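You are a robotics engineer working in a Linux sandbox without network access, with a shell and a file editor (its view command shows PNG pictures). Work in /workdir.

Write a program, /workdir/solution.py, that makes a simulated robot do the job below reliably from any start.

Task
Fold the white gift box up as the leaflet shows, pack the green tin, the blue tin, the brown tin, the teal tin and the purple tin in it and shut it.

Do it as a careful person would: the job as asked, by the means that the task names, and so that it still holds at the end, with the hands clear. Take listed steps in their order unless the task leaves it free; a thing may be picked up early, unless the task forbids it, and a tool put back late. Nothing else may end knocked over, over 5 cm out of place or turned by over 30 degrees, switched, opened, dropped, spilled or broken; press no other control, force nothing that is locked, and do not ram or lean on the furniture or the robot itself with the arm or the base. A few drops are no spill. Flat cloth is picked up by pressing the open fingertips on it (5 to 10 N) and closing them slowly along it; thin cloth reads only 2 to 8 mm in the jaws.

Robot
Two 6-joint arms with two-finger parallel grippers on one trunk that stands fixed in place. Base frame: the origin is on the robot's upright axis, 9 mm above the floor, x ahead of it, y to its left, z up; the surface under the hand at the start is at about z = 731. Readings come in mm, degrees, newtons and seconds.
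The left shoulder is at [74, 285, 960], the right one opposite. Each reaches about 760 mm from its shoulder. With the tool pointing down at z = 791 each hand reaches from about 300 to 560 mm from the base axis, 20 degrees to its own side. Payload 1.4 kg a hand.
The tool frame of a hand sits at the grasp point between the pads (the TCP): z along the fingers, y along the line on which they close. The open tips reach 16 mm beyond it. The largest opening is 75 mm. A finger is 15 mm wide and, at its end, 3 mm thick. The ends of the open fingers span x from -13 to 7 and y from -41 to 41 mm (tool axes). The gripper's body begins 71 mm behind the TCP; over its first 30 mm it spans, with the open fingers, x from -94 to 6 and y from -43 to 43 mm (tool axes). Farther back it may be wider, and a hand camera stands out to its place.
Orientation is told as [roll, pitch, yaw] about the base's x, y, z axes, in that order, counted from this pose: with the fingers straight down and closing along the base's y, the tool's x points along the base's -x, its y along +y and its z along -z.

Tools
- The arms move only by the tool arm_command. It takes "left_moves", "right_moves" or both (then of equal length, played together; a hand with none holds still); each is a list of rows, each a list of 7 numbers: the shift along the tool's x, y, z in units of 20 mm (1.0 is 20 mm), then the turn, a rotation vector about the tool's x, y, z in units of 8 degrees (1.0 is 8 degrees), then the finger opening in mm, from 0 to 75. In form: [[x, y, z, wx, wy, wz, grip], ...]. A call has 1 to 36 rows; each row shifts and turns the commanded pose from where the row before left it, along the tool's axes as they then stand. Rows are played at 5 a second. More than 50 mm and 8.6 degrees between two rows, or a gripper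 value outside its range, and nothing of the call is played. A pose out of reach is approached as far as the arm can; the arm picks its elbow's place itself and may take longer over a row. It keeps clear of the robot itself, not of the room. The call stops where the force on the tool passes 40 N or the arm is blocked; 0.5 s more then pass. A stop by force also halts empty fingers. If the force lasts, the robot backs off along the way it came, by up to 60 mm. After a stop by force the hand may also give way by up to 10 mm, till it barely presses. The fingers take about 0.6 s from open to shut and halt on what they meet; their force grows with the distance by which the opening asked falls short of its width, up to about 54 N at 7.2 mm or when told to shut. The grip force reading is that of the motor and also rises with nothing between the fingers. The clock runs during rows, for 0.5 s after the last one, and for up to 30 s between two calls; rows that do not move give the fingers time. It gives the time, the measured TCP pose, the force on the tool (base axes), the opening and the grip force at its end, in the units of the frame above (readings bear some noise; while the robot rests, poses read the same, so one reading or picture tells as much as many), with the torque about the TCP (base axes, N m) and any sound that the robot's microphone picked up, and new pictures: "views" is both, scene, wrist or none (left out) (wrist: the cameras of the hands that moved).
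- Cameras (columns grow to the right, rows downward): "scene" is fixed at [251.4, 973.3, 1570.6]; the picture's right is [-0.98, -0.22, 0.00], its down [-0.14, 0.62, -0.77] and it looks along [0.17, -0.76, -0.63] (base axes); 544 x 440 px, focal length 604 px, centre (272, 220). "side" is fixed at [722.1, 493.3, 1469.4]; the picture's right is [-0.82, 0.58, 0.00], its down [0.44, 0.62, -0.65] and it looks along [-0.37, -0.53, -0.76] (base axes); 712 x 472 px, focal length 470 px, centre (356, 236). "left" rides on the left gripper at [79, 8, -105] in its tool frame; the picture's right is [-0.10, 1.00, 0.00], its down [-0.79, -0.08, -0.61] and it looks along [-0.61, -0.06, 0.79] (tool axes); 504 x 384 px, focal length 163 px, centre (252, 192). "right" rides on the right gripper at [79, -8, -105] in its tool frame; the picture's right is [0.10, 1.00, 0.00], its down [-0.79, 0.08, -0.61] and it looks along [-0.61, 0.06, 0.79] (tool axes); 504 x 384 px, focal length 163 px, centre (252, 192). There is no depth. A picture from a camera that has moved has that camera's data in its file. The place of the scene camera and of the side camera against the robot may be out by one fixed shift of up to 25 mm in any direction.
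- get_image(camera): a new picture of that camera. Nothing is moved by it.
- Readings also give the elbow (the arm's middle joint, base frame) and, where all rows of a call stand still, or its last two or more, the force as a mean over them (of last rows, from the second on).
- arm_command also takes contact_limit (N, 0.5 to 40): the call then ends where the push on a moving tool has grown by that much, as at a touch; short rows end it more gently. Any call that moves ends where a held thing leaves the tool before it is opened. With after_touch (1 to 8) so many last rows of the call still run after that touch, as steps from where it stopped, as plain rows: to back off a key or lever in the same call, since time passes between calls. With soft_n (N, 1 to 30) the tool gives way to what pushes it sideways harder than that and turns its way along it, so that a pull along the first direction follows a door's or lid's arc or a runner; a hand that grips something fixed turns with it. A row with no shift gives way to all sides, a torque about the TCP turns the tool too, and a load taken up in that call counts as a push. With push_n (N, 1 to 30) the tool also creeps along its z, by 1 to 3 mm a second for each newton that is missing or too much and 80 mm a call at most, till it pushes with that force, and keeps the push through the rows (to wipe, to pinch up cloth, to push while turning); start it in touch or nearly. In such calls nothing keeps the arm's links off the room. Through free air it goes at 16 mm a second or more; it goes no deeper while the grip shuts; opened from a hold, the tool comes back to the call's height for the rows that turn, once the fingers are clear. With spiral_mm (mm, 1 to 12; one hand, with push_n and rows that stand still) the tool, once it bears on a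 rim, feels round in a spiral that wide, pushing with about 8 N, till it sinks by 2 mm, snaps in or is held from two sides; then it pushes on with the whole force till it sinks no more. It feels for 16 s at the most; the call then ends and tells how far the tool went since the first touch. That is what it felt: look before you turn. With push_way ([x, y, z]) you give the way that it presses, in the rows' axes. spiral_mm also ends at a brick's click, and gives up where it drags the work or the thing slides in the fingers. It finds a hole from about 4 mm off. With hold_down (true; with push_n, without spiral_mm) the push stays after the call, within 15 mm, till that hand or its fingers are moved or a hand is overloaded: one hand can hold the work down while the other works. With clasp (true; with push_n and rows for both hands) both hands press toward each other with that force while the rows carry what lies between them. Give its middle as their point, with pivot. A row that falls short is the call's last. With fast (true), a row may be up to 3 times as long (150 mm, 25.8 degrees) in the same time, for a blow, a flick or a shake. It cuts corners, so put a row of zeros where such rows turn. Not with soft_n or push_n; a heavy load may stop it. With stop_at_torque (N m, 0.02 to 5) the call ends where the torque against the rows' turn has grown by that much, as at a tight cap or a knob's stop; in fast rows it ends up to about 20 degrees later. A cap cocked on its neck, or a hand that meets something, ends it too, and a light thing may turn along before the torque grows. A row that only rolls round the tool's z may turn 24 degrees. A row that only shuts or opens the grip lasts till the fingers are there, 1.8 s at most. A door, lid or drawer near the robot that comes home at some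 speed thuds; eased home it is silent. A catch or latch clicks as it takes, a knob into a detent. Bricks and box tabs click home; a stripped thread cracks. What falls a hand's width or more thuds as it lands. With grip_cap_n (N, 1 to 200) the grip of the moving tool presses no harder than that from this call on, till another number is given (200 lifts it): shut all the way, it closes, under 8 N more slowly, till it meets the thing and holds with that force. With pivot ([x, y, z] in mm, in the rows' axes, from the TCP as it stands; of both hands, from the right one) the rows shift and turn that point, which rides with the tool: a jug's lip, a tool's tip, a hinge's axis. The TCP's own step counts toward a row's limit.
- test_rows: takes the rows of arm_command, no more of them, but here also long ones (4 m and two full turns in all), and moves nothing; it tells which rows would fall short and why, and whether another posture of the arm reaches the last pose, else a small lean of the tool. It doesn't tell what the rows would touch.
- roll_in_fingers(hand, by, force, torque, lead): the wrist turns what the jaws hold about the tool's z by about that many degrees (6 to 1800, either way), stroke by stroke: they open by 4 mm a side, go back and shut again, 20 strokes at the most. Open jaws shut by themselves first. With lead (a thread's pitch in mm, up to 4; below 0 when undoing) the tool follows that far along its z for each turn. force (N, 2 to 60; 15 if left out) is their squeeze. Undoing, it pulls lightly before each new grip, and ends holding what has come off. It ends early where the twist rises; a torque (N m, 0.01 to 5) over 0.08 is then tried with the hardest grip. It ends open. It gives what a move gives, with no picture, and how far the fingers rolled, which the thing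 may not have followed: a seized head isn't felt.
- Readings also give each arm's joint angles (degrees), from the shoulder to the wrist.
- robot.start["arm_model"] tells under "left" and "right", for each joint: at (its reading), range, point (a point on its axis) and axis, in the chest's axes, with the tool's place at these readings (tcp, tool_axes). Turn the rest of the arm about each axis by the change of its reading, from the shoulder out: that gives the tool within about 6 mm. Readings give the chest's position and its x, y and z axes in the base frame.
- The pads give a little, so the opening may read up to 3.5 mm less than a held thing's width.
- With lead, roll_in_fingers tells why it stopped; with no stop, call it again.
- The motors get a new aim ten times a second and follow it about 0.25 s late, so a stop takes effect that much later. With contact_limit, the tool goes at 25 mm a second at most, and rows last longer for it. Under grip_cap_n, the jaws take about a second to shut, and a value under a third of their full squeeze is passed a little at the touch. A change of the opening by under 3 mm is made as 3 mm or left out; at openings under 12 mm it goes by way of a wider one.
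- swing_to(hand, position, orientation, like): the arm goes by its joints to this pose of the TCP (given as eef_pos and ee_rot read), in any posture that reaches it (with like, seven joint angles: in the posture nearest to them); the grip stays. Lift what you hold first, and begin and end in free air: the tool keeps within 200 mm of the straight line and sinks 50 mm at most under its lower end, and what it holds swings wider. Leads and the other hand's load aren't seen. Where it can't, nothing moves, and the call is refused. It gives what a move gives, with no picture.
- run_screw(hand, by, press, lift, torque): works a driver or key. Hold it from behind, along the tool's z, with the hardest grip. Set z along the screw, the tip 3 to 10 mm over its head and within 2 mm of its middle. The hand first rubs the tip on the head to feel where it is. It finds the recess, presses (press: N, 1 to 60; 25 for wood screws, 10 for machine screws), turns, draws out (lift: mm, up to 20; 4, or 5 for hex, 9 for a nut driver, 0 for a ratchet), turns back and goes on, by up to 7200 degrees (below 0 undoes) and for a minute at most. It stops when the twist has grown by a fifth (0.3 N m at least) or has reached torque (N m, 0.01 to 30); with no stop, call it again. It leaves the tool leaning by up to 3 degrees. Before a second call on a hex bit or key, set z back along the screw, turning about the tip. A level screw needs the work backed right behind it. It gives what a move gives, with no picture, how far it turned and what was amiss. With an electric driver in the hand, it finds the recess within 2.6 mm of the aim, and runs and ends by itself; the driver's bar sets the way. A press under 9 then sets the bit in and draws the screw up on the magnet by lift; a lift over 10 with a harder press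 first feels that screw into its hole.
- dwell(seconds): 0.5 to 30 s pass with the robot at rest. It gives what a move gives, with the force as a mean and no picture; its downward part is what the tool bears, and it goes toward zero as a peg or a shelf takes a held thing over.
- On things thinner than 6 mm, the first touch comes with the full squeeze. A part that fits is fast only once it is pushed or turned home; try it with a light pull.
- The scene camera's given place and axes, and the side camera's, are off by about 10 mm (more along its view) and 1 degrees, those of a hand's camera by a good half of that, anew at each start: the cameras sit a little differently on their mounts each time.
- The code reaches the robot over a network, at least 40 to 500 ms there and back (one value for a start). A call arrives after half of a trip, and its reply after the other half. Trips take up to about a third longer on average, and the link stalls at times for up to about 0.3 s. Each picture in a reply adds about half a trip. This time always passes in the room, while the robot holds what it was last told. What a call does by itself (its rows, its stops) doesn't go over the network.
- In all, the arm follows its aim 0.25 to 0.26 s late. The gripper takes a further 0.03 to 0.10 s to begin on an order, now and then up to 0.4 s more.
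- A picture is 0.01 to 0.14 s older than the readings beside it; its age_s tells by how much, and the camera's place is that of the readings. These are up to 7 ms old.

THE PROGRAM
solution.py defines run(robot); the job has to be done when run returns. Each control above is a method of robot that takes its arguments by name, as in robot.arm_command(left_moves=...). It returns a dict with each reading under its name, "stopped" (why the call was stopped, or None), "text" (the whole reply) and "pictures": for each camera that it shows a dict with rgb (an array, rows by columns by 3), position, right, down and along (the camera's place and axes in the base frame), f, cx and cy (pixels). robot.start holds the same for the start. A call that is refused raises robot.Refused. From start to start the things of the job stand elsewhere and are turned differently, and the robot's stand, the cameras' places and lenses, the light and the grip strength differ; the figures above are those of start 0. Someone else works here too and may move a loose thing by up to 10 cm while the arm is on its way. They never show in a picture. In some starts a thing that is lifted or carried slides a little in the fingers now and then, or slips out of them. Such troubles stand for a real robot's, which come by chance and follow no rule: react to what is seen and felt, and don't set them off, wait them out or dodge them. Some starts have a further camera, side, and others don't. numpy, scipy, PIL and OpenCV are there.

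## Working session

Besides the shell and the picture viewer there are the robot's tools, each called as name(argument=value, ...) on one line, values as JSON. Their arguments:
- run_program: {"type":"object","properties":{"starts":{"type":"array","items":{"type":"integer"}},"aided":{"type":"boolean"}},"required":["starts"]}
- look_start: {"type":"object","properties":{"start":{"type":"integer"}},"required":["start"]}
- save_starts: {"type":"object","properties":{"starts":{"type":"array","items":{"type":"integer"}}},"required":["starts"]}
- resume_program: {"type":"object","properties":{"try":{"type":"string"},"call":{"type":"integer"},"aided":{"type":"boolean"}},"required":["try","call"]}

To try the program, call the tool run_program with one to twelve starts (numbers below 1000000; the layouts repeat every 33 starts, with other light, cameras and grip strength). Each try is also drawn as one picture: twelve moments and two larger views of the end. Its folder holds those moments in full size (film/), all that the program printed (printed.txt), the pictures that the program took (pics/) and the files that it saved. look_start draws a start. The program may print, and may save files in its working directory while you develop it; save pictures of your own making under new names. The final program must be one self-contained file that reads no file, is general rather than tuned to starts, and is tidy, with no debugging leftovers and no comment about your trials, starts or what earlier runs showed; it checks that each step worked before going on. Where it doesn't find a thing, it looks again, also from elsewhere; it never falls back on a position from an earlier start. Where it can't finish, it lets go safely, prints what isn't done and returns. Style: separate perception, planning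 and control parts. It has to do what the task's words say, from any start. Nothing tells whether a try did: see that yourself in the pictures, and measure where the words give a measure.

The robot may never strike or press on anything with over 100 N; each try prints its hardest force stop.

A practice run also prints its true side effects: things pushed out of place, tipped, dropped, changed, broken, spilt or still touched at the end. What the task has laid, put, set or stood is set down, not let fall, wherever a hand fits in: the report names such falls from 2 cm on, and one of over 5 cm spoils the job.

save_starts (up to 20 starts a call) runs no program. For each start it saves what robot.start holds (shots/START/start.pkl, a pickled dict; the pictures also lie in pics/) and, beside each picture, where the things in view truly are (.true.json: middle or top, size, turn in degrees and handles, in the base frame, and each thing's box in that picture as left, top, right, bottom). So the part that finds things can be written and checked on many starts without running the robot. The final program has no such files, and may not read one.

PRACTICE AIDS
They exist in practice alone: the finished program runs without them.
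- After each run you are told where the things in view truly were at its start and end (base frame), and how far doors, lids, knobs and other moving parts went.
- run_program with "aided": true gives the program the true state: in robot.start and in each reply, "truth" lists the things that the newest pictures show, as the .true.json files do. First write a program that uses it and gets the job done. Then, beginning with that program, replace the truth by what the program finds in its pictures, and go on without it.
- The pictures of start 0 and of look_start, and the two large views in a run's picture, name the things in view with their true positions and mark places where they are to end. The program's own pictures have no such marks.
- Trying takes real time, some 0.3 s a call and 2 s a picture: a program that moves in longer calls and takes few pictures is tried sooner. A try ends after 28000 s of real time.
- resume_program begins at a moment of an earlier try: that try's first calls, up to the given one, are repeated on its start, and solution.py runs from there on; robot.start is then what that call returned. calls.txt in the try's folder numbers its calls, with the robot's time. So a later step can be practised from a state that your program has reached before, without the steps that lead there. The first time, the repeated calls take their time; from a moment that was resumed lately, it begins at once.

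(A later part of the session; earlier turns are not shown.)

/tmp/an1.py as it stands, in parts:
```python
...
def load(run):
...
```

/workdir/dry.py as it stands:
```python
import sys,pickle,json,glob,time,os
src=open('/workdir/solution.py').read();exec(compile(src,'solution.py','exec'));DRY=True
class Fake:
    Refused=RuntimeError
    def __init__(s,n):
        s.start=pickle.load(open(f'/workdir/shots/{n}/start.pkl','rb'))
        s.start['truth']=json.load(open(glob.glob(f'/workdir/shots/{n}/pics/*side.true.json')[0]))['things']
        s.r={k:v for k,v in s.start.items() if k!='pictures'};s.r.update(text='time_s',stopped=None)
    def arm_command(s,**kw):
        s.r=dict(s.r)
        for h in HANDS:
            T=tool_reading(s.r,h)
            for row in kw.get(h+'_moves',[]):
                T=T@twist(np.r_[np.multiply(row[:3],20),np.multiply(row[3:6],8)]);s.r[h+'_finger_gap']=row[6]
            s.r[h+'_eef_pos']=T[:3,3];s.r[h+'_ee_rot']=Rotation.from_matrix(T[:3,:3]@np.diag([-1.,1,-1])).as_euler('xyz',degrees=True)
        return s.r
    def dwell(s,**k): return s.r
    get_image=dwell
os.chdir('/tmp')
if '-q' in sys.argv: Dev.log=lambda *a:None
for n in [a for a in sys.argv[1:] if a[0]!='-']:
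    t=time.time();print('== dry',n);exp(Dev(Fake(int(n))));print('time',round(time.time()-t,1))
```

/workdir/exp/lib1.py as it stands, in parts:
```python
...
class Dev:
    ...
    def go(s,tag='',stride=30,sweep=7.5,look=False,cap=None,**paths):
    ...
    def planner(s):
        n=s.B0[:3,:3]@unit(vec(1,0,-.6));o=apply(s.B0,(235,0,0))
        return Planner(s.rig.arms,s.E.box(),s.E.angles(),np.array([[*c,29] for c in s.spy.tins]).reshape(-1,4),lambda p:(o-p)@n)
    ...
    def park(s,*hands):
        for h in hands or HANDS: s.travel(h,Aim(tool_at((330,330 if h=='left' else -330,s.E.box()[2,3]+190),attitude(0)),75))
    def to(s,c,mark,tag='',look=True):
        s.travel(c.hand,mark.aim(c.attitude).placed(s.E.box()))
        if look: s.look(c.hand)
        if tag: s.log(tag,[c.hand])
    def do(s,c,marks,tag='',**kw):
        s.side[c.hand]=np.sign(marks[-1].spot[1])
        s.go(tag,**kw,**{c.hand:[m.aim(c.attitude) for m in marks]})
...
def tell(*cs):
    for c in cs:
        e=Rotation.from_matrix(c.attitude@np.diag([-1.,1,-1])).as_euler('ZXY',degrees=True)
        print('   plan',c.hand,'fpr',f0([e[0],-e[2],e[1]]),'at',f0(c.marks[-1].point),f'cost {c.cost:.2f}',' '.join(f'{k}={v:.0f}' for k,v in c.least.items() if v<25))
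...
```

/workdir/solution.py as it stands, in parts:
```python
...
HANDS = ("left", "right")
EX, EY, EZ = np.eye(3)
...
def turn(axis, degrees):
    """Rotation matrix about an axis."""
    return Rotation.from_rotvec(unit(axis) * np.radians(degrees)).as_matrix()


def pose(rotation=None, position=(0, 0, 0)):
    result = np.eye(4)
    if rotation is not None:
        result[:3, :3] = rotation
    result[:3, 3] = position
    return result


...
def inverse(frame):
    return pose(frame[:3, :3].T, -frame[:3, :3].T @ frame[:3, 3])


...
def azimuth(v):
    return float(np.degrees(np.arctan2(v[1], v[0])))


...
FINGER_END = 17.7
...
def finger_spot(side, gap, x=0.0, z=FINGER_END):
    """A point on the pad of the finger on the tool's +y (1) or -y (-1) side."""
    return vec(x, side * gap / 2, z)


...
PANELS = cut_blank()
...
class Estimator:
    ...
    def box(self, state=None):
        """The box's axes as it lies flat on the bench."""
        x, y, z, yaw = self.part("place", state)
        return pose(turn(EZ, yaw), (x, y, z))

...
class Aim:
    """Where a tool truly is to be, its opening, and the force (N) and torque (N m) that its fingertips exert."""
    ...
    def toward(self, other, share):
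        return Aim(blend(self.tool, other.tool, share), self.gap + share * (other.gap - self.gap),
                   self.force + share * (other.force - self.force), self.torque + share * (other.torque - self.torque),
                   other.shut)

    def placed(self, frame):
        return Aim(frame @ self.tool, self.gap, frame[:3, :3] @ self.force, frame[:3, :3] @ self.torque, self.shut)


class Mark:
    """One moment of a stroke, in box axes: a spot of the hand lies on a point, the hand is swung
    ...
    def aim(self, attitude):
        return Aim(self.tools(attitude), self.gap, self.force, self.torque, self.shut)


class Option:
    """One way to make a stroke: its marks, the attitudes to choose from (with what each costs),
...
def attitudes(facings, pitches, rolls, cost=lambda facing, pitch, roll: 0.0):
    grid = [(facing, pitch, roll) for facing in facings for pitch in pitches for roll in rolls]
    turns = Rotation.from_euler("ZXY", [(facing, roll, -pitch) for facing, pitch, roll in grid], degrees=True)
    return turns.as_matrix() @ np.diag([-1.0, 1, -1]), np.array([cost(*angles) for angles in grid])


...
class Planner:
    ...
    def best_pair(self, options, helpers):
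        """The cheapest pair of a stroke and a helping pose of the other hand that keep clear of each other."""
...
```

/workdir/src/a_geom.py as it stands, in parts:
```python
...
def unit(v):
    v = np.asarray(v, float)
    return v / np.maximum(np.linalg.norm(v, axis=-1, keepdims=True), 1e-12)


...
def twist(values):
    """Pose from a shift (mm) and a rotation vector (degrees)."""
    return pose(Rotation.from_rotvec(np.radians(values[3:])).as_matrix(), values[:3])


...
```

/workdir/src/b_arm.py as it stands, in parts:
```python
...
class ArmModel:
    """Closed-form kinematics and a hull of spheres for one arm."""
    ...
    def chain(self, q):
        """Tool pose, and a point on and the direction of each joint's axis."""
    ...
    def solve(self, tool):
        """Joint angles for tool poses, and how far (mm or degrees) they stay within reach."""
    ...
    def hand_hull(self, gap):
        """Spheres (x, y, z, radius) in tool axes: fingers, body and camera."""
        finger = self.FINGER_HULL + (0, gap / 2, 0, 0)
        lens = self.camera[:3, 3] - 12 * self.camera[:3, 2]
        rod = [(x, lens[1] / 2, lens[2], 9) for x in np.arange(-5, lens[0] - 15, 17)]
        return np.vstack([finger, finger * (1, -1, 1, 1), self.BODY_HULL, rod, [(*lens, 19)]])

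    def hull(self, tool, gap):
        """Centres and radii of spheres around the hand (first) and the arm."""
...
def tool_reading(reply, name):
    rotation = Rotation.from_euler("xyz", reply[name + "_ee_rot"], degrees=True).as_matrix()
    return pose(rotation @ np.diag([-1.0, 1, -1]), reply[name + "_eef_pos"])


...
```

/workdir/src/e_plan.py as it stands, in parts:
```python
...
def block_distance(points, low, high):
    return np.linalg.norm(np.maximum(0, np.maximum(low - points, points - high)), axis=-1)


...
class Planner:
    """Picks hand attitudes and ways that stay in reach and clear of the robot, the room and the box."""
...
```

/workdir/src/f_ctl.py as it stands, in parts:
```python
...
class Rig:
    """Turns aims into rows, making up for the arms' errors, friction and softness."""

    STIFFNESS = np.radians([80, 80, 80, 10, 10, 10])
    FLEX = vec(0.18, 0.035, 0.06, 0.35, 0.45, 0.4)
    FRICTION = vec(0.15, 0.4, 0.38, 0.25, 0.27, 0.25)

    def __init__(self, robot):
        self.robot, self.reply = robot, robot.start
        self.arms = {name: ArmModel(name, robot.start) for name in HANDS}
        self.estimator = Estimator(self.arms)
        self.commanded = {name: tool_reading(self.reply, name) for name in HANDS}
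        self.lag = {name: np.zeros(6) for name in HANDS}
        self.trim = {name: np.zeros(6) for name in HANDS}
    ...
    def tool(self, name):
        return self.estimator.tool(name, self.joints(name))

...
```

```bash
cd /workdir; cat exp/e11.py exp/e15.py | cut -c1-260; ls runs | tr '\n' ' '; for r in runs/028* runs/029*; do echo "== $r"; grep -v '^ *\.$' $r/printed.txt | cut -c1-150 | head -24; done; python3 -c "import mujoco" 
```

```text
def trial(d,c,name,d0=28,P=26,T=3,both=8,pre=2,ths=(3,6,9),close=3.1,side=0,pic=False,L=43.5,split=False):
    def F(*a,**k):
        m=lever(name,c.a,L,*a,**k)
        if len(a)>2 and a[2]>10: m.force=m.force-side*np.cross(EZ,PANELS[name].axis)
        return m
    d.do(c,[F(d0,0,slack=3,up=12)],look=True)
    dd=d0-3.1*pre
    d.do(c,[F(d0,0,slack=3,up=5),F(d0,0,slack=3),F(d0,0,5,both=5,slack=3),F(d0,0,12,both=6,slack=3)]+[F(d0,0,P-both,both=both,slack=3)]*2+[F(d0-3.1*k,0,P-both,both=both) for k in range(pre+1)],stride=20)
    h=c.hand;st=lambda:f'F{f0(d.E.box()[:3,:3].T@d.rig.force(h))} M{100*(d.E.box()[:3,:3].T@d.rig.reply[h+"_wrist_torque"])[1]:.0f} g{d.rig.gap(h):.1f}({d.rig.aim[h].gap:.1f})/{d.rig.reply[h+"_grip_force"]:.0f} th={d.spy.ang.get(name,0):.1f}'
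    o=[st()]
    if pic: snap(d,h)
    ms=[]
    for th in ths:
        dd-=close;ms.append(F(dd,th,P-4,T*min(1,th/8)))
    for part in ([[m] for m in ms] if split else [ms]): d.do(c,part,stride=20,sweep=8.5);o.append(st())
    if pic: snap(d,h)
    d.do(c,[F(dd,th,slack=6),F(dd,0,slack=6,up=12)],stride=20)
    return ' | '.join(o)
def exp(d):
    d.park();name='side-' if d.spy.B[0,3]>350 else 'side+'
    o=np.cross(EZ,PANELS[name].axis)
    opts=[Option(h,[lever(name,a,43.5,dd,th) for dd,th in ((28,0),(3,20))],attitudes([azimuth(o)+90,azimuth(o)-90],(0,),(0,)),list(PANELS),a=a) for h in HANDS for a in (-50,50)]
    c=d.planner().best(opts,d.others());d.to(c,lever(name,c.a,43.5,28,0,slack=3,up=20))
    for kw in (dict(pic=True),dict(split=True),dict(pre=1),dict(pre=3),dict(both=14),dict(both=3),dict(T=0),dict(T=6),dict(side=4),dict(side=-4),dict(P=20),dict(P=32),dict(close=0),dict(d0=18),dict(ths=(9,)),dict(ths=(1,3,5,7,9))):
        print(kw,trial(d,c,name,**kw))
    d.park()

def exp(d):
    d.park()
    for name,L in (('side+',43.5),('side-',43.5),('wing+',35.6),('wing-',35.6),('flap',35.3),('inner',40.7)):
      for k in range(3):
        try: flick(d,name,L)
        except Trouble as e: print(name,e);break
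        if d.spy.ang.get(name,9)>8: break
      d.park()
003_start0 004_start0 005_start0 006_start0 006_start13 006_start5 007_start0 008_start0 008_start14 008_start2 008_start23 009_start0 009_start23 010_start13 010_start17 011_start13 011_start25 011_start5 012_start13 012_start20 012_start5 013_start5 014_start17 014_start26 014_start5 015_start13 015_start5 016_start17 016_start5 017_start5 018_start14 018_start5 019_start14 020_start14 021_start14 022_start0 022_start14 023_start0 024_start0 025_start14 026_start14 027_start14 028_start17 028_start20 029_start2 029_start20 030_start2 030_start8 == runs/028_start17
skip right 45 -25 0
   MARGIN right 1
skip left 45 -25 0
== runs/028_start20
skip right 45 -25 0
skip right 45 0 40
== runs/029_start2
5 flick | l aim[108 31 16] at[99.9 28.4 17.4] F[-1 -0 21] M[-10 26 1] g41.2/0 [351 39 744 -1 0] 
7 off | l aim[109 31 59] at[110.1 32.2 57.8] F[1 -0 -0] M[-3 -6 0] g54.0/0 [351 39 744 -1 0] 
   !! 10 ['stopped in row 11 (left hand): the force on the tool passed its limit at 40']
10 flick | l aim[103 33 9] at[103.1 32.8 9.4] F[0 0 0] M[2 -9 0] g46.2/0 [347 39 744 -1 0] 
12 off | l aim[108 33 59] at[107.7 30.8 51.1] F[1 0 -2] M[4 -2 -4] g54.2/0 [353 37 744 -1 0] 
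15 flick | l aim[108 31 16] at[98.9 24.6 13.3] F[-2 -0 22] M[2 48 -12] g43.4/0 [350 37 744 -2 0] 
17 off | l aim[110 31 59] at[111.9 28.7 50.7] F[2 -0 -3] M[-2 -5 3] g53.6/0 [351 37 744 -2 0] 
   !! 22 ['left hand out of reach, approached as far as the arm can: row 4 (row 4: the']
side- a pose was out of reach
   !! 27 ['stopped in row 6 (left hand): the force on the tool passed its limit at 46 ']
27 flick | l aim[61 242 11] at[61.0 241.9 11.4] F[0 0 0] M[18 5 6] g54.8/0 [354 39 744 -2 0] 
29 off | l aim[68 222 57] at[73.4 217.3 48.4] F[8 1 -8] M[-1 -9 0] g45.8/0 [370 24 744 -6 0] 
   !! 32 ['stopped in row 14 (left hand): the force on the tool passed its limit at 43']
32 flick | l aim[95 196 15] at[95.1 195.6 15.1] F[0 0 0] M[-2 -0 2] g35.2/0 [370 23 744 -5 0] 
34 off | l aim[103 201 56] at[95.8 200.8 42.2] F[3 1 -8] M[-2 -7 4] g46.0/0 [371 24 744 -5 0] 
37 flick | l aim[101 203 13] at[92.1 201.9 9.4] F[-0 -0 20] M[-5 20 2] g34.8/0 [369 24 744 -5 0] 
39 off | l aim[104 203 56] at[97.3 202.9 43.2] F[3 1 -8] M[-4 -9 3] g45.8/0 [369 24 744 -4 0] 
44 flick | l aim[-101 231 13] at[-100.0 232.0 16.8] F[2 1 27] M[-1 -29 7] g34.6/0 [369 24 744 -4 0] 
46 off | l aim[-98 232 56] at[-101.1 233.6 51.2] F[-1 -0 0] M[-4 -7 3] g45.6/0 [367 24 744 -4 0] 
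49 flick | l aim[-101 231 13] at[-99.8 231.3 16.1] F[2 1 26] M[2 -33 4] g34.4/0 [367 24 744 -4 0] 
51 off | l aim[-100 232 56] at[-102.1 233.6 53.4] F[-1 0 1] M[0 -4 2] g45.6/0 [366 25 744 -3 0] 
54 flick | l aim[-101 261 13] at[-97.9 260.1 15.4] F[1 0 25] M[-1 -25 2] g33.2/0 [366 25 744 -3 0] 
56 off | l aim[-98 262 56] at[-101.8 263.4 53.9] F[-2 -0 -0] M[2 0 -2] g46.2/0 [365 25 744 -2 0] 
61 flick | l aim[-1 336 13] at[-8.8 333.0 15.0] F[-1 -1 23] M[-31 -8 3] g33.8/0 [365 25 744 -2 0] flap=14
== runs/029_start20
5 flick | l aim[108 31 16] at[101.0 30.2 19.3] F[-1 0 21] M[-2 32 -2] g42.8/0 [360 13 748 16 0] 
7 off | l aim[111 29 59] at[108.3 31.3 57.3] F[1 -0 0] M[3 -7 2] g53.7/0 [360 13 748 16 0] 
10 flick | l aim[108 31 16] at[102.8 29.9 19.3] F[-0 1 20] M[-0 40 -6] g41.8/0 [359 13 748 16 0] side+=4
12 off | l aim[111 30 59] at[110.8 30.8 58.2] F[0 -0 0] M[-1 -5 1] g53.7/0 [359 13 748 16 0] 
   !! 15 ['stopped in row 11 (left hand): the force on the tool passed its limit at 40']
15 flick | l aim[103 34 7] at[103.2 34.3 7.3] F[0 0 0] M[0 -2 1] g46.9/0 [357 12 748 16 0] side+=6
17 off | l aim[109 32 59] at[107.5 28.7 53.5] F[1 -1 -3] M[-7 -4 4] g53.7/0 [361 12 748 16 0] side+=4
22 flick | l aim[-108 1 16] at[-101.8 -4.6 20.3] F[-0 1 23] M[2 -25 9] g41.5/0 [363 12 748 16 0] side-=2
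24 off | l aim[-110 1 59] at[-107.4 -2.7 54.8] F[0 -1 2] M[-2 3 3] g53.4/0 [362 13 748 16 0] 
27 flick | l aim[-108 1 16] at[-103.5 -5.4 20.7] F[-1 1 22] M[-1 -47 3] g44.5/4 [364 13 748 16 0] side-=44
29 off | l aim[-110 2 59] at[-108.3 -2.0 55.1] F[0 -1 1] M[-7 1 0] g53.4/0 [364 13 748 16 0] side-=17
34 flick | l aim[101 203 13] at[95.9 197.1 10.5] F[-3 -1 25] M[-3 36 -4] g34.3/0 [363 12 748 17 0] wing+=6
36 off | l aim[98 204 57] at[99.7 197.7 50.9] F[2 -0 -2] M[-2 -3 1] g46.2/0 [366 15 748 16 0] 
39 flick | l aim[101 203 13] at[95.6 197.1 11.6] F[-3 -1 25] M[-5 49 1] g35.4/2 [365 13 748 16 0] wing+=43
41 off | l aim[100 205 56] at[104.5 204.1 49.3] F[5 1 -5] M[-1 -12 4] g45.6/0 [367 15 748 16 0] wing+=17
wing- no hand can get there
48 flick | l aim[29 336 13] at[29.5 324.3 14.9] F[-1 -3 25] M[-43 -21 6] g32.6/0 [367 15 748 16 0] 
50 off | l aim[31 332 56] at[33.7 329.3 47.8] F[-0 1 -4] M[4 -11 1] g46.2/0 [366 20 748 16 0] 
53 flick | l aim[29 336 13] at[27.4 324.6 15.1] F[-1 -3 26] M[-43 -24 7] g33.3/0 [366 20 748 16 0] 
55 off | l aim[32 332 56] at[34.3 329.3 46.2] F[-0 1 -4] M[4 -8 -2] g45.2/0 [365 23 748 16 0] 
58 flick | l aim[29 336 13] at[27.7 324.1 14.5] F[-1 -2 25] M[-46 -29 5] g33.0/0 [365 23 748 16 0] 
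60 off | l aim[33 331 56] at[33.9 330.3 46.3] F[-0 2 -5] M[5 -10 1] g45.9/0 [364 27 748 17 0] 
65 flick | r aim[-31 -162 15] at[-31.9 -159.4 15.8] F[-1 -1 20] M[31 6 12] g42.2/8 [364 29 748 17 0] rim=6 inner=35
67 off | r aim[-32 -167 58] at[-30.2 -164.9 59.2] F[0 0 1] M[-4 0 2] g51.3/0 [364 29 748 17 0] rim=-0 inner=12
```

```bash
cd /workdir; for r in runs/010_start17 runs/012_start20 runs/012_start5 runs/013_start5 ; do echo "== $r"; grep -v '^ *\.$' $r/printed.txt | cut -c1-150 | head -19; done
```

```text
== runs/010_start17
variant 20 25
5 hold | l aim[44 76 7] at[35.4 85.7 4.6] F[-5 4 24] g0 [397 7 749 1 0] 
9 over | r aim[-146 -15 14] at[-148.2 -17.1 11.0] F[-0 0 2] g65 [398 6 749 1 0] 
10 down | r aim[-145 -14 3] at[-147.8 -17.3 5.1] F[-3 -3 12] g65 [398 6 749 1 0] 
11 in8 | r aim[-136 -14 3] at[-131.7 -20.4 5.8] F[-6 -1 5] g65 [400 6 749 2 0] 
12 unload | r aim[-136 -14 3] at[-130.0 -20.9 6.1] F[-5 -2 -0] g65 [401 5 749 2 0] 
13 t8 | r aim[-136 -14 9] at[-108.4 -16.4 23.3] F[-1 -1 -1] g65 [402 5 749 2 0] 
14 t16 | r aim[-135 -14 15] at[-101.9 -13.2 31.7] F[1 1 -1] g65 [402 5 749 2 0] 
15 t25 | r aim[-133 -14 21] at[-102.0 -14.4 37.7] F[0 -0 -2] g65 [402 5 749 2 0] 
17 t35 | r aim[-134 -9 28] at[-109.6 -8.9 40.7] F[-0 1 -2] g65 [402 5 749 2 0] 
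18 t50 | r aim[-122 -14 37] at[-106.3 -12.2 45.9] F[-0 0 -1] g65 [402 5 749 2 0] 
20 over | r aim[-145 -15 14] at[-145.4 -17.6 11.2] F[-0 1 1] g65 [402 5 749 2 0] 
21 down | r aim[-145 -14 3] at[-146.6 -15.6 5.1] F[-2 -3 13] g65 [402 5 749 2 0] 
22 in13 | r aim[-136 -14 3] at[-93.8 -21.3 18.9] F[-1 -1 1] g65 [403 4 749 2 0] 
23 unload | r aim[-136 -14 3] at[-85.3 -15.6 26.1] F[1 2 -1] g65 [403 4 749 2 0] 
24 t8 | r aim[-136 -14 9] at[-84.2 -15.1 37.6] F[2 3 -2] g65 [403 4 749 2 0] 
25 t16 | r aim[-135 -14 15] at[-83.3 -16.3 42.8] F[-0 1 -1] g65 [403 4 749 2 0] 
26 t25 | r aim[-133 -14 21] at[-85.0 -16.9 46.7] F[0 1 -2] g65 [403 4 749 2 0] 
28 t35 | r aim[-130 -13 28] at[-92.0 -14.4 48.6] F[1 0 -2] g65 [403 4 749 2 0] 
== runs/012_start20
   plan right fpr [90 5 -5] at [-82 -20 146] cost 0.01 
   plan left fpr [-100 30 -0] at [116 40 3] cost 0.00 
5 hold | l aim[115 36 5] at[114.8 39.2 3.9] F[-2 1 14] g22 [362 14 748 16 0] 
7 over | r aim[-103 -21 23] at[-102.3 -26.0 22.4] F[3 2 1] g75 [362 14 748 16 0] 
   !! 8 ["right hand out of reach, approached as far as the arm can: row 6 (row 6: the arm would meet the robot's body; short by 3.0 mm and 0.0 degree
Traceback (most recent call last):
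  File "solution.py", line 1033, in run
    try: exp(d)
         ~~~^^^
  File "solution.py", line 1067, in exp
    d.do(c,[F(235,0)]+[F(235,0,up=-3)]*2,'down',stride=4)
    ~~~~^^^^^^^^^^^^^^^^^^^^^^^^^^^^^^^^^^^^^^^^^^^^^^^^^
  File "solution.py", line 1016, in do
    s.go(tag,**kw,**{c.hand:[m.aim(c.attitude) for m in marks]})
    ~~~~^^^^^^^^^^^^^^^^^^^^^^^^^^^^^^^^^^^^^^^^^^^^^^^^^^^^^^^^
  File "solution.py", line 997, in go
    s.rig.play({h:[a.placed(B) for a in (p if isinstance(p,list) else [p])] for h,p in paths.items()},stride,sweep)
    ~~~~~~~~~~^^^^^^^^^^^^^^^^^^^^^^^^^^^^^^^^^^^^^^^^^^^^^^^^^^^^^^^^^^^^^^^^^^^^^^^^^^^^^^^^^^^^^^^^^^^^^^^^^^^^^
  File "solution.py", line 951, in play
== runs/012_start5
   plan left fpr [-90 5 5] at [-82 20 146] cost 0.00 
   plan right fpr [100 30 0] at [116 -20 3] cost 0.01 
5 hold | r aim[115 -16 5] at[111.9 -15.7 2.7] F[2 -1 15] g22 [378 47 739 -2 0] 
7 over | l aim[-108 22 24] at[-112.8 24.5 23.6] F[0 1 0] g75 [378 47 739 -2 0] 
8 down | l aim[-143 20 0] at[-145.9 21.4 1.3] F[-0 -1 5] g75 [378 47 739 -2 0] 
9 in | l aim[-135 20 0] at[-132.8 21.3 1.7] F[-1 -1 2] g75 [378 47 739 -2 0] 
10 t2 | l aim[-135 20 8] at[-133.0 21.0 9.3] F[0 -0 -3] g75 [378 47 741 -2 2] side+=2
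11 t5 | l aim[-135 20 20] at[-127.4 22.3 22.7] F[2 -3 -1] g75 [378 47 739 -2 0] 
13 t10 | l aim[-133 19 40] at[-121.5 21.5 42.7] F[-0 -0 -1] g75 [378 47 739 -2 0] 
14 t20 | l aim[-122 20 78] at[-111.2 18.5 81.8] F[-2 2 0] g75 [378 47 739 -2 0] 
15 t30 | l aim[-105 20 114] at[-97.5 20.0 115.5] F[1 -4 -1] g75 [378 47 739 -2 0] 
16 t40 | l aim[-82 20 146] at[-76.8 20.5 146.7] F[-3 2 -0] g75 [378 47 739 -2 0] 
17 t30 | l aim[-105 20 114] at[-99.5 22.6 114.7] F[1 -1 0] g75 [378 47 739 -2 0] 
18 t20 | l aim[-122 20 78] at[-112.9 22.3 80.0] F[0 0 1] g75 [378 47 739 -2 0] 
20 t10 | l aim[-133 19 39] at[-123.7 21.0 42.1] F[-0 0 2] g75 [378 47 739 -2 0] 
21 t5 | l aim[-135 20 20] at[-119.5 17.1 24.6] F[-1 1 1] g75 [378 47 739 -2 0] 
22 off | l aim[-157 20 52] at[-155.8 21.1 52.7] F[-1 1 -1] g75 [378 47 739 -2 0] 
24 free | r aim[117 -15 46] at[115.8 -13.4 44.8] F[6 3 -2] g22 [378 47 739 -2 0] 
== runs/013_start5
left hand would fall short: row 24, 25, 26, 27, 28, 29, 30, 31, 32, 33, 34, 35 (row 24: the arm would meet the robot's body; short by 8.0 mm and 0.0 d
right hand would fall short: row 9, 10, 11, 12, 13, 14, 15, 16, 17, 18, 19, 20, 21, 22, 23, 24, 25, 26, 27, 28, 29, 30, 31, 32, 33, 34, 35 (row 9: the
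left hand would fall short: row 23, 24, 25, 26, 27, 28, 29, 30, 31, 32, 33, 34, 35 (row 23: the arm would meet the robot's body; short by 6.0 mm and 0
every row is in reach
right hand would fall short: row 21, 22, 23, 24, 25, 26, 27, 28, 29, 30, 31, 32, 33, 34, 35 (row 21: the arm would meet the other arm; short by 9.0 mm
right hand would fall short: row 1, 2, 25, 26, 27, 28, 29, 30, 31, 32, 33, 34, 35 (row 1: joint 4 at its end (1 is at the shoulder); short by 32.0 mm 
```

```bash
cd /workdir; grep -h "over\|back\|wait" runs/02[5-7]*/printed.txt | cut -c1-130 | head -12; for r in runs/019_start14 ; do echo "== $r"; grep -v '^ *\.$' $r/printed.txt | cut -c1-200 | head -19; done
```

```text
40 over | l aim[90 31 6] at[86.2 33.1 5.2] F[3 -6 5] M[21 92 12] g2.5/43 [312 44 736 9 0] side+=100
41 back | l aim[92 31 7] at[86.2 33.7 4.3] F[-4 4 3] M[-24 3 -1] g2.2/41 [312 44 736 9 0] side+=88
46 over | l aim[102 32 5] at[102.0 32.5 4.8] F[-1 -0 0] M[-2 -1 2] g40.2/0 [308 42 736 9 0] side+=52
47 wait | l aim[102 32 5] at[102.1 32.4 4.5] F[-1 0 0] M[1 -2 0] g40.2/0 [308 42 736 9 0] side+=52
48 back | l aim[91 31 7] at[92.6 31.7 5.5] F[2 -2 4] M[-3 15 -1] g2.0/58 [311 44 736 8 0] side+=88
53 over | l aim[89 31 6] at[73.2 34.3 7.8] F[4 -4 15] M[53 309 48] g4.0/57 [284 45 737 6 1] side-=1 side+=107
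54 back | l aim[92 31 7] at[80.9 35.1 4.8] F[-1 1 2] M[17 12 1] g2.1/57 [291 44 736 7 0] side-=1 side+=88
59 over | l aim[88 -29 5] at[77.0 -30.6 9.2] F[-0 4 24] M[-55 366 -35] g11.8/57 [274 44 736 4 0] side-=1 side+=111
60 back | l aim[91 -29 6] at[87.7 -28.0 6.4] F[-4 2 3] M[15 4 -6] g2.1/56 [285 44 736 5 0] side-=1 side+=94
5 over | l aim[88 31 17] at[91.3 29.6 21.3] F[2 -3 4] M[-4 23 -2] g3.5/7 [312 44 736 8 0] side+=101
6 wait | l aim[88 31 17] at[91.2 29.6 21.0] F[1 -1 4] M[-3 15 -2] g3.5/7 [312 44 736 8 0] side+=101
7 back | l aim[92 31 18] at[92.7 31.6 20.5] F[-1 1 2] M[18 5 1] g2.1/56 [309 45 736 8 0] side+=89
== runs/019_start14
-- side+ left 12 30 4 (6, 13, 20, 27, 34, 41) 3.1
5 in | l aim[109 31 2] at[107.5 34.3 -2.5] F[1 -1 25] M[-19 8 2] g54.0/10 [325 42 736 13 0] 
   !! 6 ['stopped in row 6 (left hand): the held thing left the tool; the commanded pose is now the measured one']
", line 953, in play raise Trouble(self.reply["stopped"] or "a pose was out of reach") <run_path>.Trouble: stopped in row 6 (left hand): the held thing left the tool; the commanded pose is now the mea
```

```bash
cd /workdir; sed -i 's/FRICTION = vec(0.15, 0.4, 0.38, 0.25, 0.27, 0.25)/FRICTION = vec(0.15, 0.36, 0.24, 0.22, 0.2, 0.16)/' src/f_ctl.py
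cat > exp/lib3.py <<'E'
def pad_options(marks,axis,lean,touch,pitches=(0,15,30),hands=HANDS,**details):
    """marks(side): stroke with the pad of the finger that is outermost"""
    out=[]
    for way in (1,-1):
        att=attitudes([azimuth(way*axis)],pitches,[-way*lean],lambda f,p,r:p/300)
        side=np.sign(att[0][0][:,1]@np.cross(EZ,axis))
        out+=[Option(h,marks(side),att,touch,side=side,**details) for h in hands]
    return out
def hold_options(points,angles,touch,gap=60,facings=range(-120,121,20),cost=lambda p:0):
    att=attitudes(facings,(0,15,30),(0,),lambda f,p,r:p/300)
    return [Option(h,[Mark((*p,3),(5,0,FINGER_END),gap,angles=a) for a in angles],att,touch,cost(p),p=p) for h in HANDS for p in points]
def hold(d,c,F):
    m=c.marks[-1];c.F=F
    d.to(c,Mark(m.point+(0,0,18),m.spot,m.gap))
    d.do(c,[Mark(m.point,m.spot,m.gap)]+[Mark(m.point,m.spot,m.gap,(0,0,-F*k)) for k in (.2,.45,.7,1,1)],'hold',stride=5)
def unhold(d,c,look=True):
    m=c.marks[-1];a=d.rig.aim[c.hand].placed(inverse(d.E.box()));T=inverse(d.E.box())@d.rig.tool(c.hand)
    d.go('free',stride=10,look=look,**{c.hand:[a.toward(Aim(T,a.gap),k) for k in (.4,.8,1)]+[Aim(pose(None,(0,0,40))@T,a.gap)]})
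def both(d,c,hc,marks,tag,share=.5,**kw):
    d.side[c.hand]=np.sign(marks[-1].spot[1]);a=d.rig.aim[hc.hand].placed(inverse(d.E.box()))
    d.go(tag,**kw,**{c.hand:[m.aim(c.attitude) for m in marks],hc.hand:[Aim(a.tool,a.gap,-share*np.multiply(m.force,(1,1,0))-hc.F*EZ) for m in marks]})
def edge_mark(pivot,axis,side,r,th,N=0,T=0,up=0):
    R=turn(axis,th);o=R@np.cross(EZ,axis)
    return Mark(pivot+r*o+up*EZ,finger_spot(side,70,4),70,-N*o+T*R@EZ)
def lift_marks(F,L,N,top):
    ths=np.r_[1,np.linspace(3,top,int(L*np.radians(top)/22)+2)]
    return ([F(L+7,0,up=9),F(L+7,0,up=4),F(L+7,0),F(L+7,0,0,-4),F(L+3,0,1,-4),F(L,0,N/2,-4),F(L,0,N+1,-4),F(L,0,N+1,-3),F(L,0,N,0)]+[F(L,t,N,200/L*min(1,t/12)) for t in ths],
      [F(L,t,N*.7) for t in ths[:1:-1]]+[F(L+12,3),F(L+12,3,up=30)])
def tilt(d,name,N=7,top=42):
    pn=PANELS[name];axis=-pn.axis;L=226.5;s=np.sign(pn.hinge[0])
    opts=sum([pad_options(lambda side:[edge_mark(pn.hinge*(1,1,0)+y*EY,axis,side,L+7*(t==0),t) for t in (0,top/2,top)],axis,6,list(PANELS),y=y) for y in (0,)],[])
    c,hc=d.planner().best_pair(opts,hold_options([(s*110,y) for y in (-20,0,20)],[{}],list(PANELS),gap=20,facings=(-90,-60,60,90),cost=lambda p:abs(p[1])/100));tell(c,hc)
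    hold(d,hc,20)
    F=lambda *a,**k:edge_mark(pn.hinge*(1,1,0)+c.y*EY,axis,c.side,*a,**k)
    d.to(c,F(L+7,0,up=18))
    up,down=lift_marks(F,L,N,top)
    both(d,c,hc,up,'up');both(d,c,hc,down,'down')
    unhold(d,hc);d.park(c.hand,hc.hand)
def wall_mark(name,along,side,th,F=0,out=0,up=0,L=43.5):
    pn=PANELS[name];o=np.cross(EZ,pn.axis);R=turn(pn.axis,th);lap=np.interp(th,(30,80),(8,12))
    p=pn.hinge+along*pn.axis+(R@(L*o-1.5*EZ)-lap*EZ if th<90 else R@((L-lap)*o-1.5*EZ));p[2]=max(p[2],2)
    g=np.interp(th,(30,90),(60,25))
    return Mark(p+out*o+up*EZ,finger_spot(side,g,4),g,F*turn(pn.axis,max(th,75))@EZ,angles={name:th})
def sweep(d,name,goal,Fn=6.5):
    pn=PANELS[name];th0=d.spy.ang.get(name,15);s=np.sign(pn.hinge[0])
    opts=pad_options(lambda side:[wall_mark(name,0,side,t) for t in (th0,90,goal)],pn.axis,3,list(PANELS))
    c,hc=d.planner().best_pair(opts,hold_options([(-s*x,y) for x in (60,) for y in (-45,-30,-15,0,15,30,45)],[{name:90}],['floor'],gap=30,facings=(-120,-90,-60,60,90,120),cost=lambda p:abs(p[1])/100));tell(c,hc)
    hold(d,hc,20)
    F=lambda *a,**k:wall_mark(name,0,c.side,*a,**k)
    d.to(c,F(th0,out=7,up=25))
    ths=np.linspace(th0,goal,int((goal-th0)/9)+1)[1:]
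    both(d,c,hc,[F(th0,out=7,up=u) for u in (12,4,0)]+[F(th0),F(th0,Fn/2),F(th0,Fn)]+[F(t,Fn) for t in ths],'sweep')
    both(d,c,hc,[F(goal-k*12,Fn*max(0,1-k/3)) for k in range(1,7)]+[F(goal-72,up=30)],'back',look=True)
    unhold(d,hc,False);d.park(c.hand,hc.hand)
E
cat > mk.sh <<'E'
cd /workdir; cat src/[a-f]_*.py exp/lib1.py exp/lib3.py exp/$1.py > solution.py
E
cat > exp/e17.py <<'E'
def exp(d):
    d.park()
    tilt(d,'side+');tilt(d,'side-')
    for n in ('side+','side-'):
        if d.spy.ang.get(n,15)>8: sweep(d,n,143)
E
./mk.sh e17; python3 dry.py -q 2 5 20 17
```

```text
== dry 2
   plan right fpr [90 30 -6] at [-77 0 152] cost 0.83 trunk=3
   plan left fpr [60 -0 0] at [110 0 3] cost 0.01 
   plan left fpr [-90 30 -6] at [77 0 152] cost 0.11 
   plan right fpr [90 -0 0] at [-110 0 3] cost 0.13 trunk=20
   plan left fpr [-90 30 -3] at [67 0 22] cost 0.10 other arm=16
   plan right fpr [120 -0 0] at [-60 -15 3] cost 0.24 box=12
time 2.1
== dry 5
   plan right fpr [90 30 -6] at [-77 0 152] cost 0.17 other arm=24
   plan left fpr [60 -0 0] at [110 0 3] cost 0.02 reach=24
   plan right fpr [90 30 6] at [77 0 152] cost 0.15 reach=18
   plan left fpr [-90 -0 0] at [-110 0 3] cost 0.02 
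time 1.4
== dry 20
   plan right fpr [90 30 -6] at [-77 0 152] cost 0.52 trunk=9
   plan left fpr [60 -0 0] at [110 0 3] cost 0.14 reach=12
   plan left fpr [-90 15 -6] at [77 0 152] cost 0.11 reach=17 other arm=20
   plan right fpr [60 -0 0] at [-110 0 3] cost 0.03 
time 1.2
== dry 17
   plan right fpr [90 30 -6] at [-77 0 152] cost 0.11 other arm=20
   plan left fpr [-90 30 0] at [110 0 3] cost 0.10 
   plan left fpr [-90 30 -6] at [77 0 152] cost 0.14 reach=20
   plan right fpr [90 -0 0] at [-110 0 3] cost 0.00 
   plan left fpr [-90 30 -3] at [67 0 22] cost 0.10 other arm=17
   plan right fpr [120 -0 0] at [-60 -15 3] cost 0.21 box=12
time 2.8
```

run_program(starts=[5,20], aided=true)

```text
start 5: the program ran to its end; ended at 18 s after 6 calls; force stops 0; side effects: glass box right side is still touched; picture: runs/031_start5/film.png
truly, at the start (base frame, mm): white gift box middle [378.0, 47.0, 739.0], turned -2.0 degrees; tin middle [264.0, -175.0, 750.0], turned 125.0 degrees; white gift box inside top [378.0, 49.0, 740.0], turned -2.0 degrees; tin middle [385.0, -234.0, 750.0], turned 14.0 degrees; tin middle [685.0, -129.0, 750.0], turned 140.0 degrees; tin middle [490.0, -208.0, 750.0], turned -169.0 degrees; tin middle [610.0, -216.0, 750.0], turned -102.0 degrees; white gift box left side middle [265.0, 51.0, 739.0], turned to 0.0 degrees (shut 90.0, open 0.0); white gift box left front ear middle [262.0, -69.0, 739.0], turned to 0.0 degrees (shut 90.0, open 0.0); white gift box left back ear middle [269.0, 169.0, 739.0], turned to 0.0 degrees (shut 90.0, open 0.0); white gift box front wall middle [375.0, -71.0, 739.0], turned to -0.0 degrees (shut 90.0, open 0.0); white gift box inner wall middle [373.0, -120.0, 739.0],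 turned to 0.0 degrees (shut 90.0, open 0.0); white gift box wall top middle [374.0, -96.0, 739.0], turned to 0.0 degrees (shut 90.0, open 0.0); white gift box back wall middle [382.0, 166.0, 739.0], turned to -0.0 degrees (shut 90.0, open 0.0); white gift box right side middle [491.0, 44.0, 739.0], turned to 0.0 degrees (shut 90.0, open 0.0); driftwood stick middle [289.0, -392.0, 746.0], turned -97.0 degrees
truly, at the end (base frame, mm): white gift box middle [378.0, 47.0, 739.0], turned -2.0 degrees; tin middle [264.0, -175.0, 750.0], turned 125.0 degrees; white gift box inside top [378.0, 49.0, 740.0], turned -2.0 degrees; tin middle [385.0, -234.0, 750.0], turned 14.0 degrees; tin middle [685.0, -129.0, 750.0], turned 140.0 degrees; tin middle [490.0, -208.0, 750.0], turned -169.0 degrees; tin middle [610.0, -216.0, 750.0], turned -102.0 degrees; white gift box right side middle [491.0, 44.0, 739.0], turned to -0.0 degrees (shut 90.0, open 0.0); white gift box right back ear middle [495.0, 161.0, 739.0], turned to 0.0 degrees (shut 90.0, open 0.0); white gift box right front ear middle [487.0, -77.0, 739.0], turned to 0.0 degrees (shut 90.0, open 0.0); white gift box back wall middle [382.0, 166.0, 739.0], turned to 0.0 degrees (shut 90.0, open 0.0); white gift box front wall middle [375.0, -71.0, 739.0], turned to -0.0 degrees (shut 90.0, open 0.0); white gift box wall top middle [374.0, -96.0, 739.0], turned to -0.0 degrees (shut 90.0, open 0.0); white gift box left side middle [265.0, 51.0, 739.0], turned to -0.0 degrees (shut 90.0, open 0.0); white gift box inner wall middle [373.0, -120.0, 739.0], turned to -0.0 degrees (shut 90.0, open 0.0); white gift box left front ear middle [262.0, -69.0, 739.0], turned to -0.0 degrees (shut 90.0, open 0.0)
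truly, parts that move: white gift box left side turns from 90 (shut) to 0 (open) degrees: 0 at the start, 0 to 0 on the way, -0 at the end; white gift box left front ear turns from 90 (shut) to 0 (open) degrees: 0 at the start, 0 to 0 on the way, -0 at the end; white gift box left back ear turns from 90 (shut) to 0 (open) degrees: 0 at the start, 0 to 0 on the way, 0 at the end; white gift box front wall turns from 90 (shut) to 0 (open) degrees: -0 at the start, -0 to -0 on the way, -0 at the end; white gift box inner wall turns from 90 (shut) to 0 (open) degrees: 0 at the start, 0 to 0 on the way, -0 at the end; white gift box wall top turns from 90 (shut) to 0 (open) degrees: 0 at the start, 0 to 0 on the way, -0 at the end; white gift box back wall turns from 90 (shut) to 0 (open) degrees: -0 at the start, -0 to -0 on the way, 0 at the end; white gift box right side turns from 90 (shut) to 0 (open) degrees: 0 at the start, 0 to 0 on the way, -0 at the end
                                                                                                                                                                                                                                                                                                                                                                                                                                                                                                                                                                                                                                                                                                                                                                                                                                                                                                                                                                                                                                                                                                                                                                                                                                                                                                                                                                                                                                                                                  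                                                                                                                                                                                                                                                                                                                                                                                                                                                                                                                                                                                                                                                                                                                                                                                                                                                                                                                                                                                                                                                                                                                .

start 20: the program ran to its end; ended at 22 s after 8 calls; force stops 0; side effects: glass box right side is still touched; picture: runs/031_start20/film.png
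truly, at the start (base frame, mm): white gift box middle [362.0, 14.0, 748.0], turned 16.0 degrees; tin middle [401.0, -287.0, 759.0], turned -101.0 degrees; white gift box inside top [361.0, 16.0, 749.0], turned 16.0 degrees; tin middle [213.0, -246.0, 759.0], turned -81.0 degrees; tin middle [291.0, -235.0, 759.0], turned -1.0 degrees; tin middle [599.0, -340.0, 759.0], turned -48.0 degrees; tin middle [499.0, -232.0, 759.0], turned 147.0 degrees; white gift box left side middle [253.0, -18.0, 748.0], turned to 0.0 degrees (shut 90.0, open 0.0); white gift box left back ear middle [220.0, 95.0, 748.0], turned to 0.0 degrees (shut 90.0, open 0.0); white gift box back wall middle [329.0, 127.0, 748.0], turned to -0.0 degrees (shut 90.0, open 0.0); white gift box left front ear middle [287.0, -133.0, 748.0], turned to 0.0 degrees (shut 90.0, open 0.0); white gift box front wall middle [395.0, -100.0, 748.0], turned to -0.0 degrees (shut 90.0, open 0.0); white gift box wall top middle [402.0, -123.0, 748.0], turned to 0.0 degrees (shut 90.0, open 0.0); white gift box right side middle [470.0, 46.0, 748.0], turned to 0.0 degrees (shut 90.0, open 0.0); white gift box inner wall middle [409.0, -147.0, 748.0], turned to 0.0 degrees (shut 90.0, open 0.0); white gift box left lid wing middle [196.0, 209.0, 748.0], turned to 0.0 degrees (shut 90.0, open 0.0)
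truly, at the end (base frame, mm): white gift box middle [362.0, 14.0, 748.0], turned 16.0 degrees; tin middle [401.0, -287.0, 759.0], turned -101.0 degrees; white gift box inside top [361.0, 16.0, 749.0], turned 16.0 degrees; tin middle [213.0, -246.0, 759.0], turned -81.0 degrees; tin middle [291.0, -235.0, 759.0], turned -1.0 degrees; tin middle [599.0, -340.0, 759.0], turned -48.0 degrees; tin middle [499.0, -232.0, 759.0], turned 147.0 degrees; white gift box right side middle [470.0, 46.0, 748.0], turned to -0.0 degrees (shut 90.0, open 0.0); white gift box left side middle [253.0, -18.0, 748.0], turned to -0.0 degrees (shut 90.0, open 0.0); white gift box right back ear middle [437.0, 159.0, 748.0], turned to 0.1 degrees (shut 90.0, open 0.0); white gift box left front ear middle [287.0, -133.0, 748.0], turned to -0.0 degrees (shut 90.0, open 0.0); white gift box left back ear middle [220.0, 95.0, 748.0], turned to 0.0 degrees (shut 90.0, open 0.0); white gift box right front ear middle [504.0, -70.0, 748.0], turned to 0.0 degrees (shut 90.0, open 0.0); white gift box back wall middle [329.0, 127.0, 748.0], turned to 0.0 degrees (shut 90.0, open 0.0); white gift box front wall middle [395.0, -100.0, 748.0], turned to -0.0 degrees (shut 90.0, open 0.0); leaflet middle [642.0, 66.0, 879.0], turned -94.0 degrees
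truly, parts that move: white gift box left side turns from 90 (shut) to 0 (open) degrees: 0 at the start, 0 to 0 on the way, -0 at the end; white gift box left back ear turns from 90 (shut) to 0 (open) degrees: 0 at the start, 0 to 0 on the way, 0 at the end; white gift box back wall turns from 90 (shut) to 0 (open) degrees: -0 at the start, -0 to -0 on the way, 0 at the end; white gift box left front ear turns from 90 (shut) to 0 (open) degrees: 0 at the start, 0 to 0 on the way, -0 at the end; white gift box front wall turns from 90 (shut) to 0 (open) degrees: -0 at the start, -0 to -0 on the way, -0 at the end; white gift box wall top turns from 90 (shut) to 0 (open) degrees: 0 at the start, 0 to 0 on the way, -0 at the end; white gift box right side turns from 90 (shut) to 0 (open) degrees: 0 at the start, 0 to 0 on the way, -0 at the end; white gift box inner wall turns from 90 (shut) to 0 (open) degrees: 0 at the start, 0 to 0 on the way, -0 at the end
                                                                                                                                                                                                                                                                                                                                                                                                                                                                                                                                                                                                                                                                                                                                                                                                                                                                                                                                                                                                                                                                                                                                                                                                                                                                                                                                                                                                                                                                                  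                                                                                                                                                                                                                                                                                                                                                                                                                                                                                                                                                                                                                                                                                                                                                                                                                                                                                                                                                                                                                                                                                                                .
```

```bash
cd /workdir; cat show.sh last.sh; ./show.sh 2
```

```text
for r in $(ls -d /workdir/runs/* | sort | tail -${1:-1}); do echo "== $r"; cut -c1-${3:-220} $r/printed.txt | grep -v '^ *\.\?$' | grep -v '^  File\|^    [a-z^~]' | head -${2:-60}; done
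ls -d /workdir/runs/* | sort | tail -${1:-1}
== /workdir/runs/031_start20
   plan right fpr [90 30 -6] at [-77 0 152] cost 0.46 trunk=10
   plan left fpr [60 -0 0] at [110 0 3] cost 0.13 reach=12
5 hold | l aim[112 4 3] at[113.0 4.7 4.4] F[0 1 23] M[-15 -19 8] g20.1/0 [362 14 748 16 0] 
   quality right 0.76
   !! 8 ['right hand out of reach, approached as far as the arm can: row 4 (row 4: th']
.items()},stride,sweep,**({'grip_cap_n':cap} if cap else {})) File "solution.py", line 965, in play raise Trouble(self.reply["stopped"] or "a pose was out of reach") <run_path>.Trouble: a pose was out of reach 
== /workdir/runs/031_start5
   plan right fpr [90 30 -6] at [-77 0 152] cost 0.16 other arm=24
   plan left fpr [60 -0 0] at [110 0 3] cost 0.02 reach=24
5 hold | l aim[112 4 3] at[111.8 5.7 3.9] F[0 0 20] M[7 11 1] g19.8/0 [378 47 739 -2 0] 
   !! 6 ['right hand out of reach, approached as far as the arm can: row 19 (row 19: ']
ravel s.rig.play({h:[Aim(x,aim.gap) for x in t[2::3]]+[aim]}) File "solution.py", line 965, in play raise Trouble(self.reply["stopped"] or "a pose was out of reach") <run_path>.Trouble: a pose was out of reach 
```

```bash
cd /workdir; cat > /tmp/t.py <<'E'
exec(open('/workdir/dev.py').read())
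for run in sys.argv[1:]:
    st,calls=pickle.load(open(f'/workdir/runs/{run}/calls.pkl','rb'))
    k,kw,r=calls[-1]
    print([l for l in r['text'].split('\n') if 'reach' in l or 'stopped' in l])
    for h in HANDS: print(h,r[h+'_eef_pos'],r[h+'_ee_rot'],r[h+'_joint angles'],len(kw.get(h+'_moves',[])))
E
python3 /tmp/t.py 031_start5 031_start20; ls runs/031_start5 runs/031_start5/film
```

```text
['right hand out of reach, approached as far as the arm can: row 19 (row 19: the arm would meet the other arm; short by 7.0 mm and 1.0 degrees)']
left [486.5, 54.7, 753.0] [1.4, 1.7, 57.0] [24.3, 66.4, 0.0, 54.3, 60.9, 88.5, 81.3] 0
right [282.3, 30.7, 936.2] [-5.6, -28.2, 88.4] [54.9, 12.2, 0.0, 102.8, 38.1, 79.7, -29.6] 29
["right hand out of reach, approached as far as the arm can: row 4 (row 4: the arm would meet the robot's body; short by 13.0 mm and 2.0 degrees)"]
left [463.5, 54.6, 761.6] [2.4, -0.1, 72.3] [26.0, 57.4, 0.0, 69.8, 55.1, 89.8, 98.2] 20
right [253.4, -7.7, 774.4] [-10.2, -31.5, 114.2] [51.8, 21.7, 0.0, 135.1, -2.0, 68.1, -54.6] 20
runs/031_start5:
calls.pkl
calls.txt
film
film.png
pics
printed.txt
solution.py
views.pkl

runs/031_start5/film:
00_0s.png
01_0s.png
02_5s.png
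03_5s.png
04_5s.png
05_10s.png
06_10s.png
07_18s.png
08_18s.png
09_18s.png
10_18s.png
11_18s.png
```

View /workdir/runs/031_start5/film/11_18s.png

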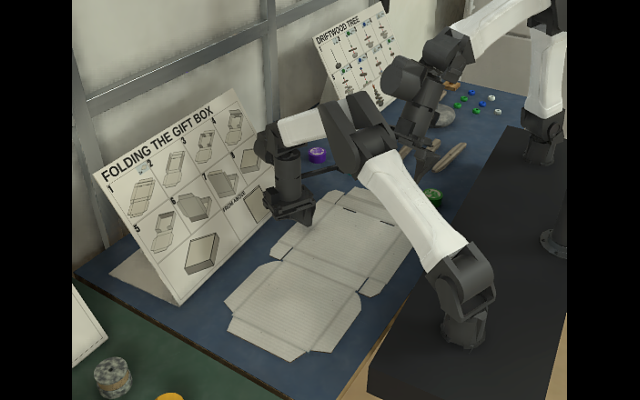

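```bash
cd /workdir; cat > /tmp/t2.py <<'E'
exec(open('/workdir/dev.py').read());import re
st,calls=pickle.load(open('/workdir/runs/031_start5/calls.pkl','rb'))
arms={h:ArmModel(h,st) for h in HANDS}
out=pickle.load(open('/workdir/runs/013_start5/probes.pkl','rb'))
def gaps(h,T,gap,To,go):
    o=[x for x in HANDS if x!=h][0]
    c,r=arms[h].hull(T,gap);c2,r2=arms[o].hull(To,go)
    D=np.linalg.norm(c[:,None]-c2,axis=-1)-r[:,None]-r2;i,j=np.unravel_index(D.argmin(),D.shape)
    B=np.array([(block_distance(c,*b)-r)[:-4] for b in Planner.TRUNK]);bi,bj=np.unravel_index(B.argmin(),B.shape)
    return (round(D.min()),int(i),int(j)),(round(B.min()),int(bi),int(bj))
print(len(arms['left'].hand_hull(0)))
A=[];B=[]
for kind,h,Ts,gap,t,To,go in out:
    m=re.search(r'\(row (\d+): (.*?); short by ([\d.]+) mm',t)
    if not m or int(m[1])<3: continue
    k=int(m[1])-1;T=Ts[k].copy();T[:3,3]-=unit(Ts[k][:3,3]-Ts[k-1][:3,3])*float(m[3])
    a,b=gaps(h,T,gap,To,go)
    if 'other arm' in m[2]: A.append(a)
    elif 'body' in m[2]: B.append(b)
for L in (A,B):
    v=np.array([x[0] for x in L]);print(len(v),np.percentile(v,[0,5,25,50,75,95,100]));print(sorted(L)[-14:],sorted(L)[:8])
r=calls[-1][2];print(gaps('right',tool_reading(r,'right'),70,tool_reading(r,'left'),20))
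st,calls=pickle.load(open('/workdir/runs/031_start20/calls.pkl','rb'));r=calls[-1][2];print(gaps('right',tool_reading(r,'right'),70,tool_reading(r,'left'),20))
E
python3 /tmp/t2.py
```

```text
48
91 [-31.  -23.   -7.    2.    9.   19.5  30. ]
[(13, 48, 50), (13, 48, 50), (13, 49, 48), (13, 50, 48), (13, 50, 48), (14, 49, 48), (15, 34, 48), (16, 33, 48), (18, 14, 31), (21, 34, 48), (21, 36, 48), (21, 36, 48), (24, 30, 48), (30, 55, 50)] [(-31, 30, 34), (-29, 10, 37), (-26, 35, 35), (-26, 36, 26), (-23, 23, 35), (-23, 36, 41), (-23, 41, 24), (-19, 0, 41)]
171 [-17.  -7.   4.   6.  14.  37.  43.]
[(36, 0, 30), (36, 0, 30), (37, 0, 0), (37, 0, 1), (37, 0, 14), (37, 0, 28), (37, 0, 28), (38, 0, 15), (39, 0, 1), (39, 0, 14), (39, 0, 28), (39, 0, 28), (42, 0, 28), (43, 3, 47)] [(-17, 2, 47), (-16, 2, 47), (-15, 3, 47), (-13, 2, 47), (-11, 3, 47), (-9, 3, 47), (-9, 3, 47), (-9, 3, 47)]
((65, 34, 51), (110, 0, 0))
((109, 24, 47), (16, 0, 13))
```

```bash
cd /workdir; cat >> /tmp/t2.py <<'E'
st,calls=pickle.load(open('/workdir/runs/031_start5/calls.pkl','rb'))
C={h:tool_reading(st,h) for h in HANDS}
for k,kw,r in calls:
    for h in HANDS:
        for i,row in enumerate(kw.get(h+'_moves',[])):
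            C[h]=C[h]@twist(np.r_[np.multiply(row[:3],20),np.multiply(row[3:6],8)])
            if r is calls[-1][2] and 13<i<24: print(i+1,C[h][:3,3],gaps(h,C[h],70,C['left'],20))
print(arms['left'].chain(arms['left'].solve(C['left'])[0])[1],r['left_elbow'])
print(sorted([b for b in B if b[0]>20])[::3])
E
python3 /tmp/t2.py | tail -18
```

```text
((109, 24, 47), (16, 0, 13))
15 [316.4 -15.  932.1] ((84, 27, 55), (137, 0, 0))
16 [307.3  -1.5 932.8] ((75, 27, 56), (129, 0, 0))
17 [298.5  12.3 933.8] ((66, 27, 56), (122, 0, 0))
18 [288.   25.2 934.8] ((61, 27, 56), (113, 0, 0))
19 [277.9  38.5 936. ] ((51, 27, 51), (106, 0, 0))
20 [273.1  51.2 913. ] ((39, 34, 51), (88, 0, 0))
21 [274.3  53.  895.5] ((40, 34, 51), (81, 0, 1))
22 [275.5  54.9 878. ] ((44, 34, 51), (75, 0, 1))
23 [275.6  55.1 860.8] ((48, 48, 51), (70, 0, 4))
24 [275.7  55.2 843.7] ((45, 48, 51), (62, 0, 7))
[[  59.7  299.8  959.9]
 [  77.9  291.5  959.9]
 [ 309.5  185.8 1029.7]
 [ 514.    92.4  915.3]
 [ 500.2   98.7  842.8]
 [ 500.2   98.7  842.8]] [299.1, 192.0, 1066.0]
[(22, 0, 0), (23, 0, 1), (24, 0, 23), (25, 0, 30), (36, 0, 28), (37, 0, 0), (37, 0, 28), (39, 0, 1), (39, 0, 28)]
```

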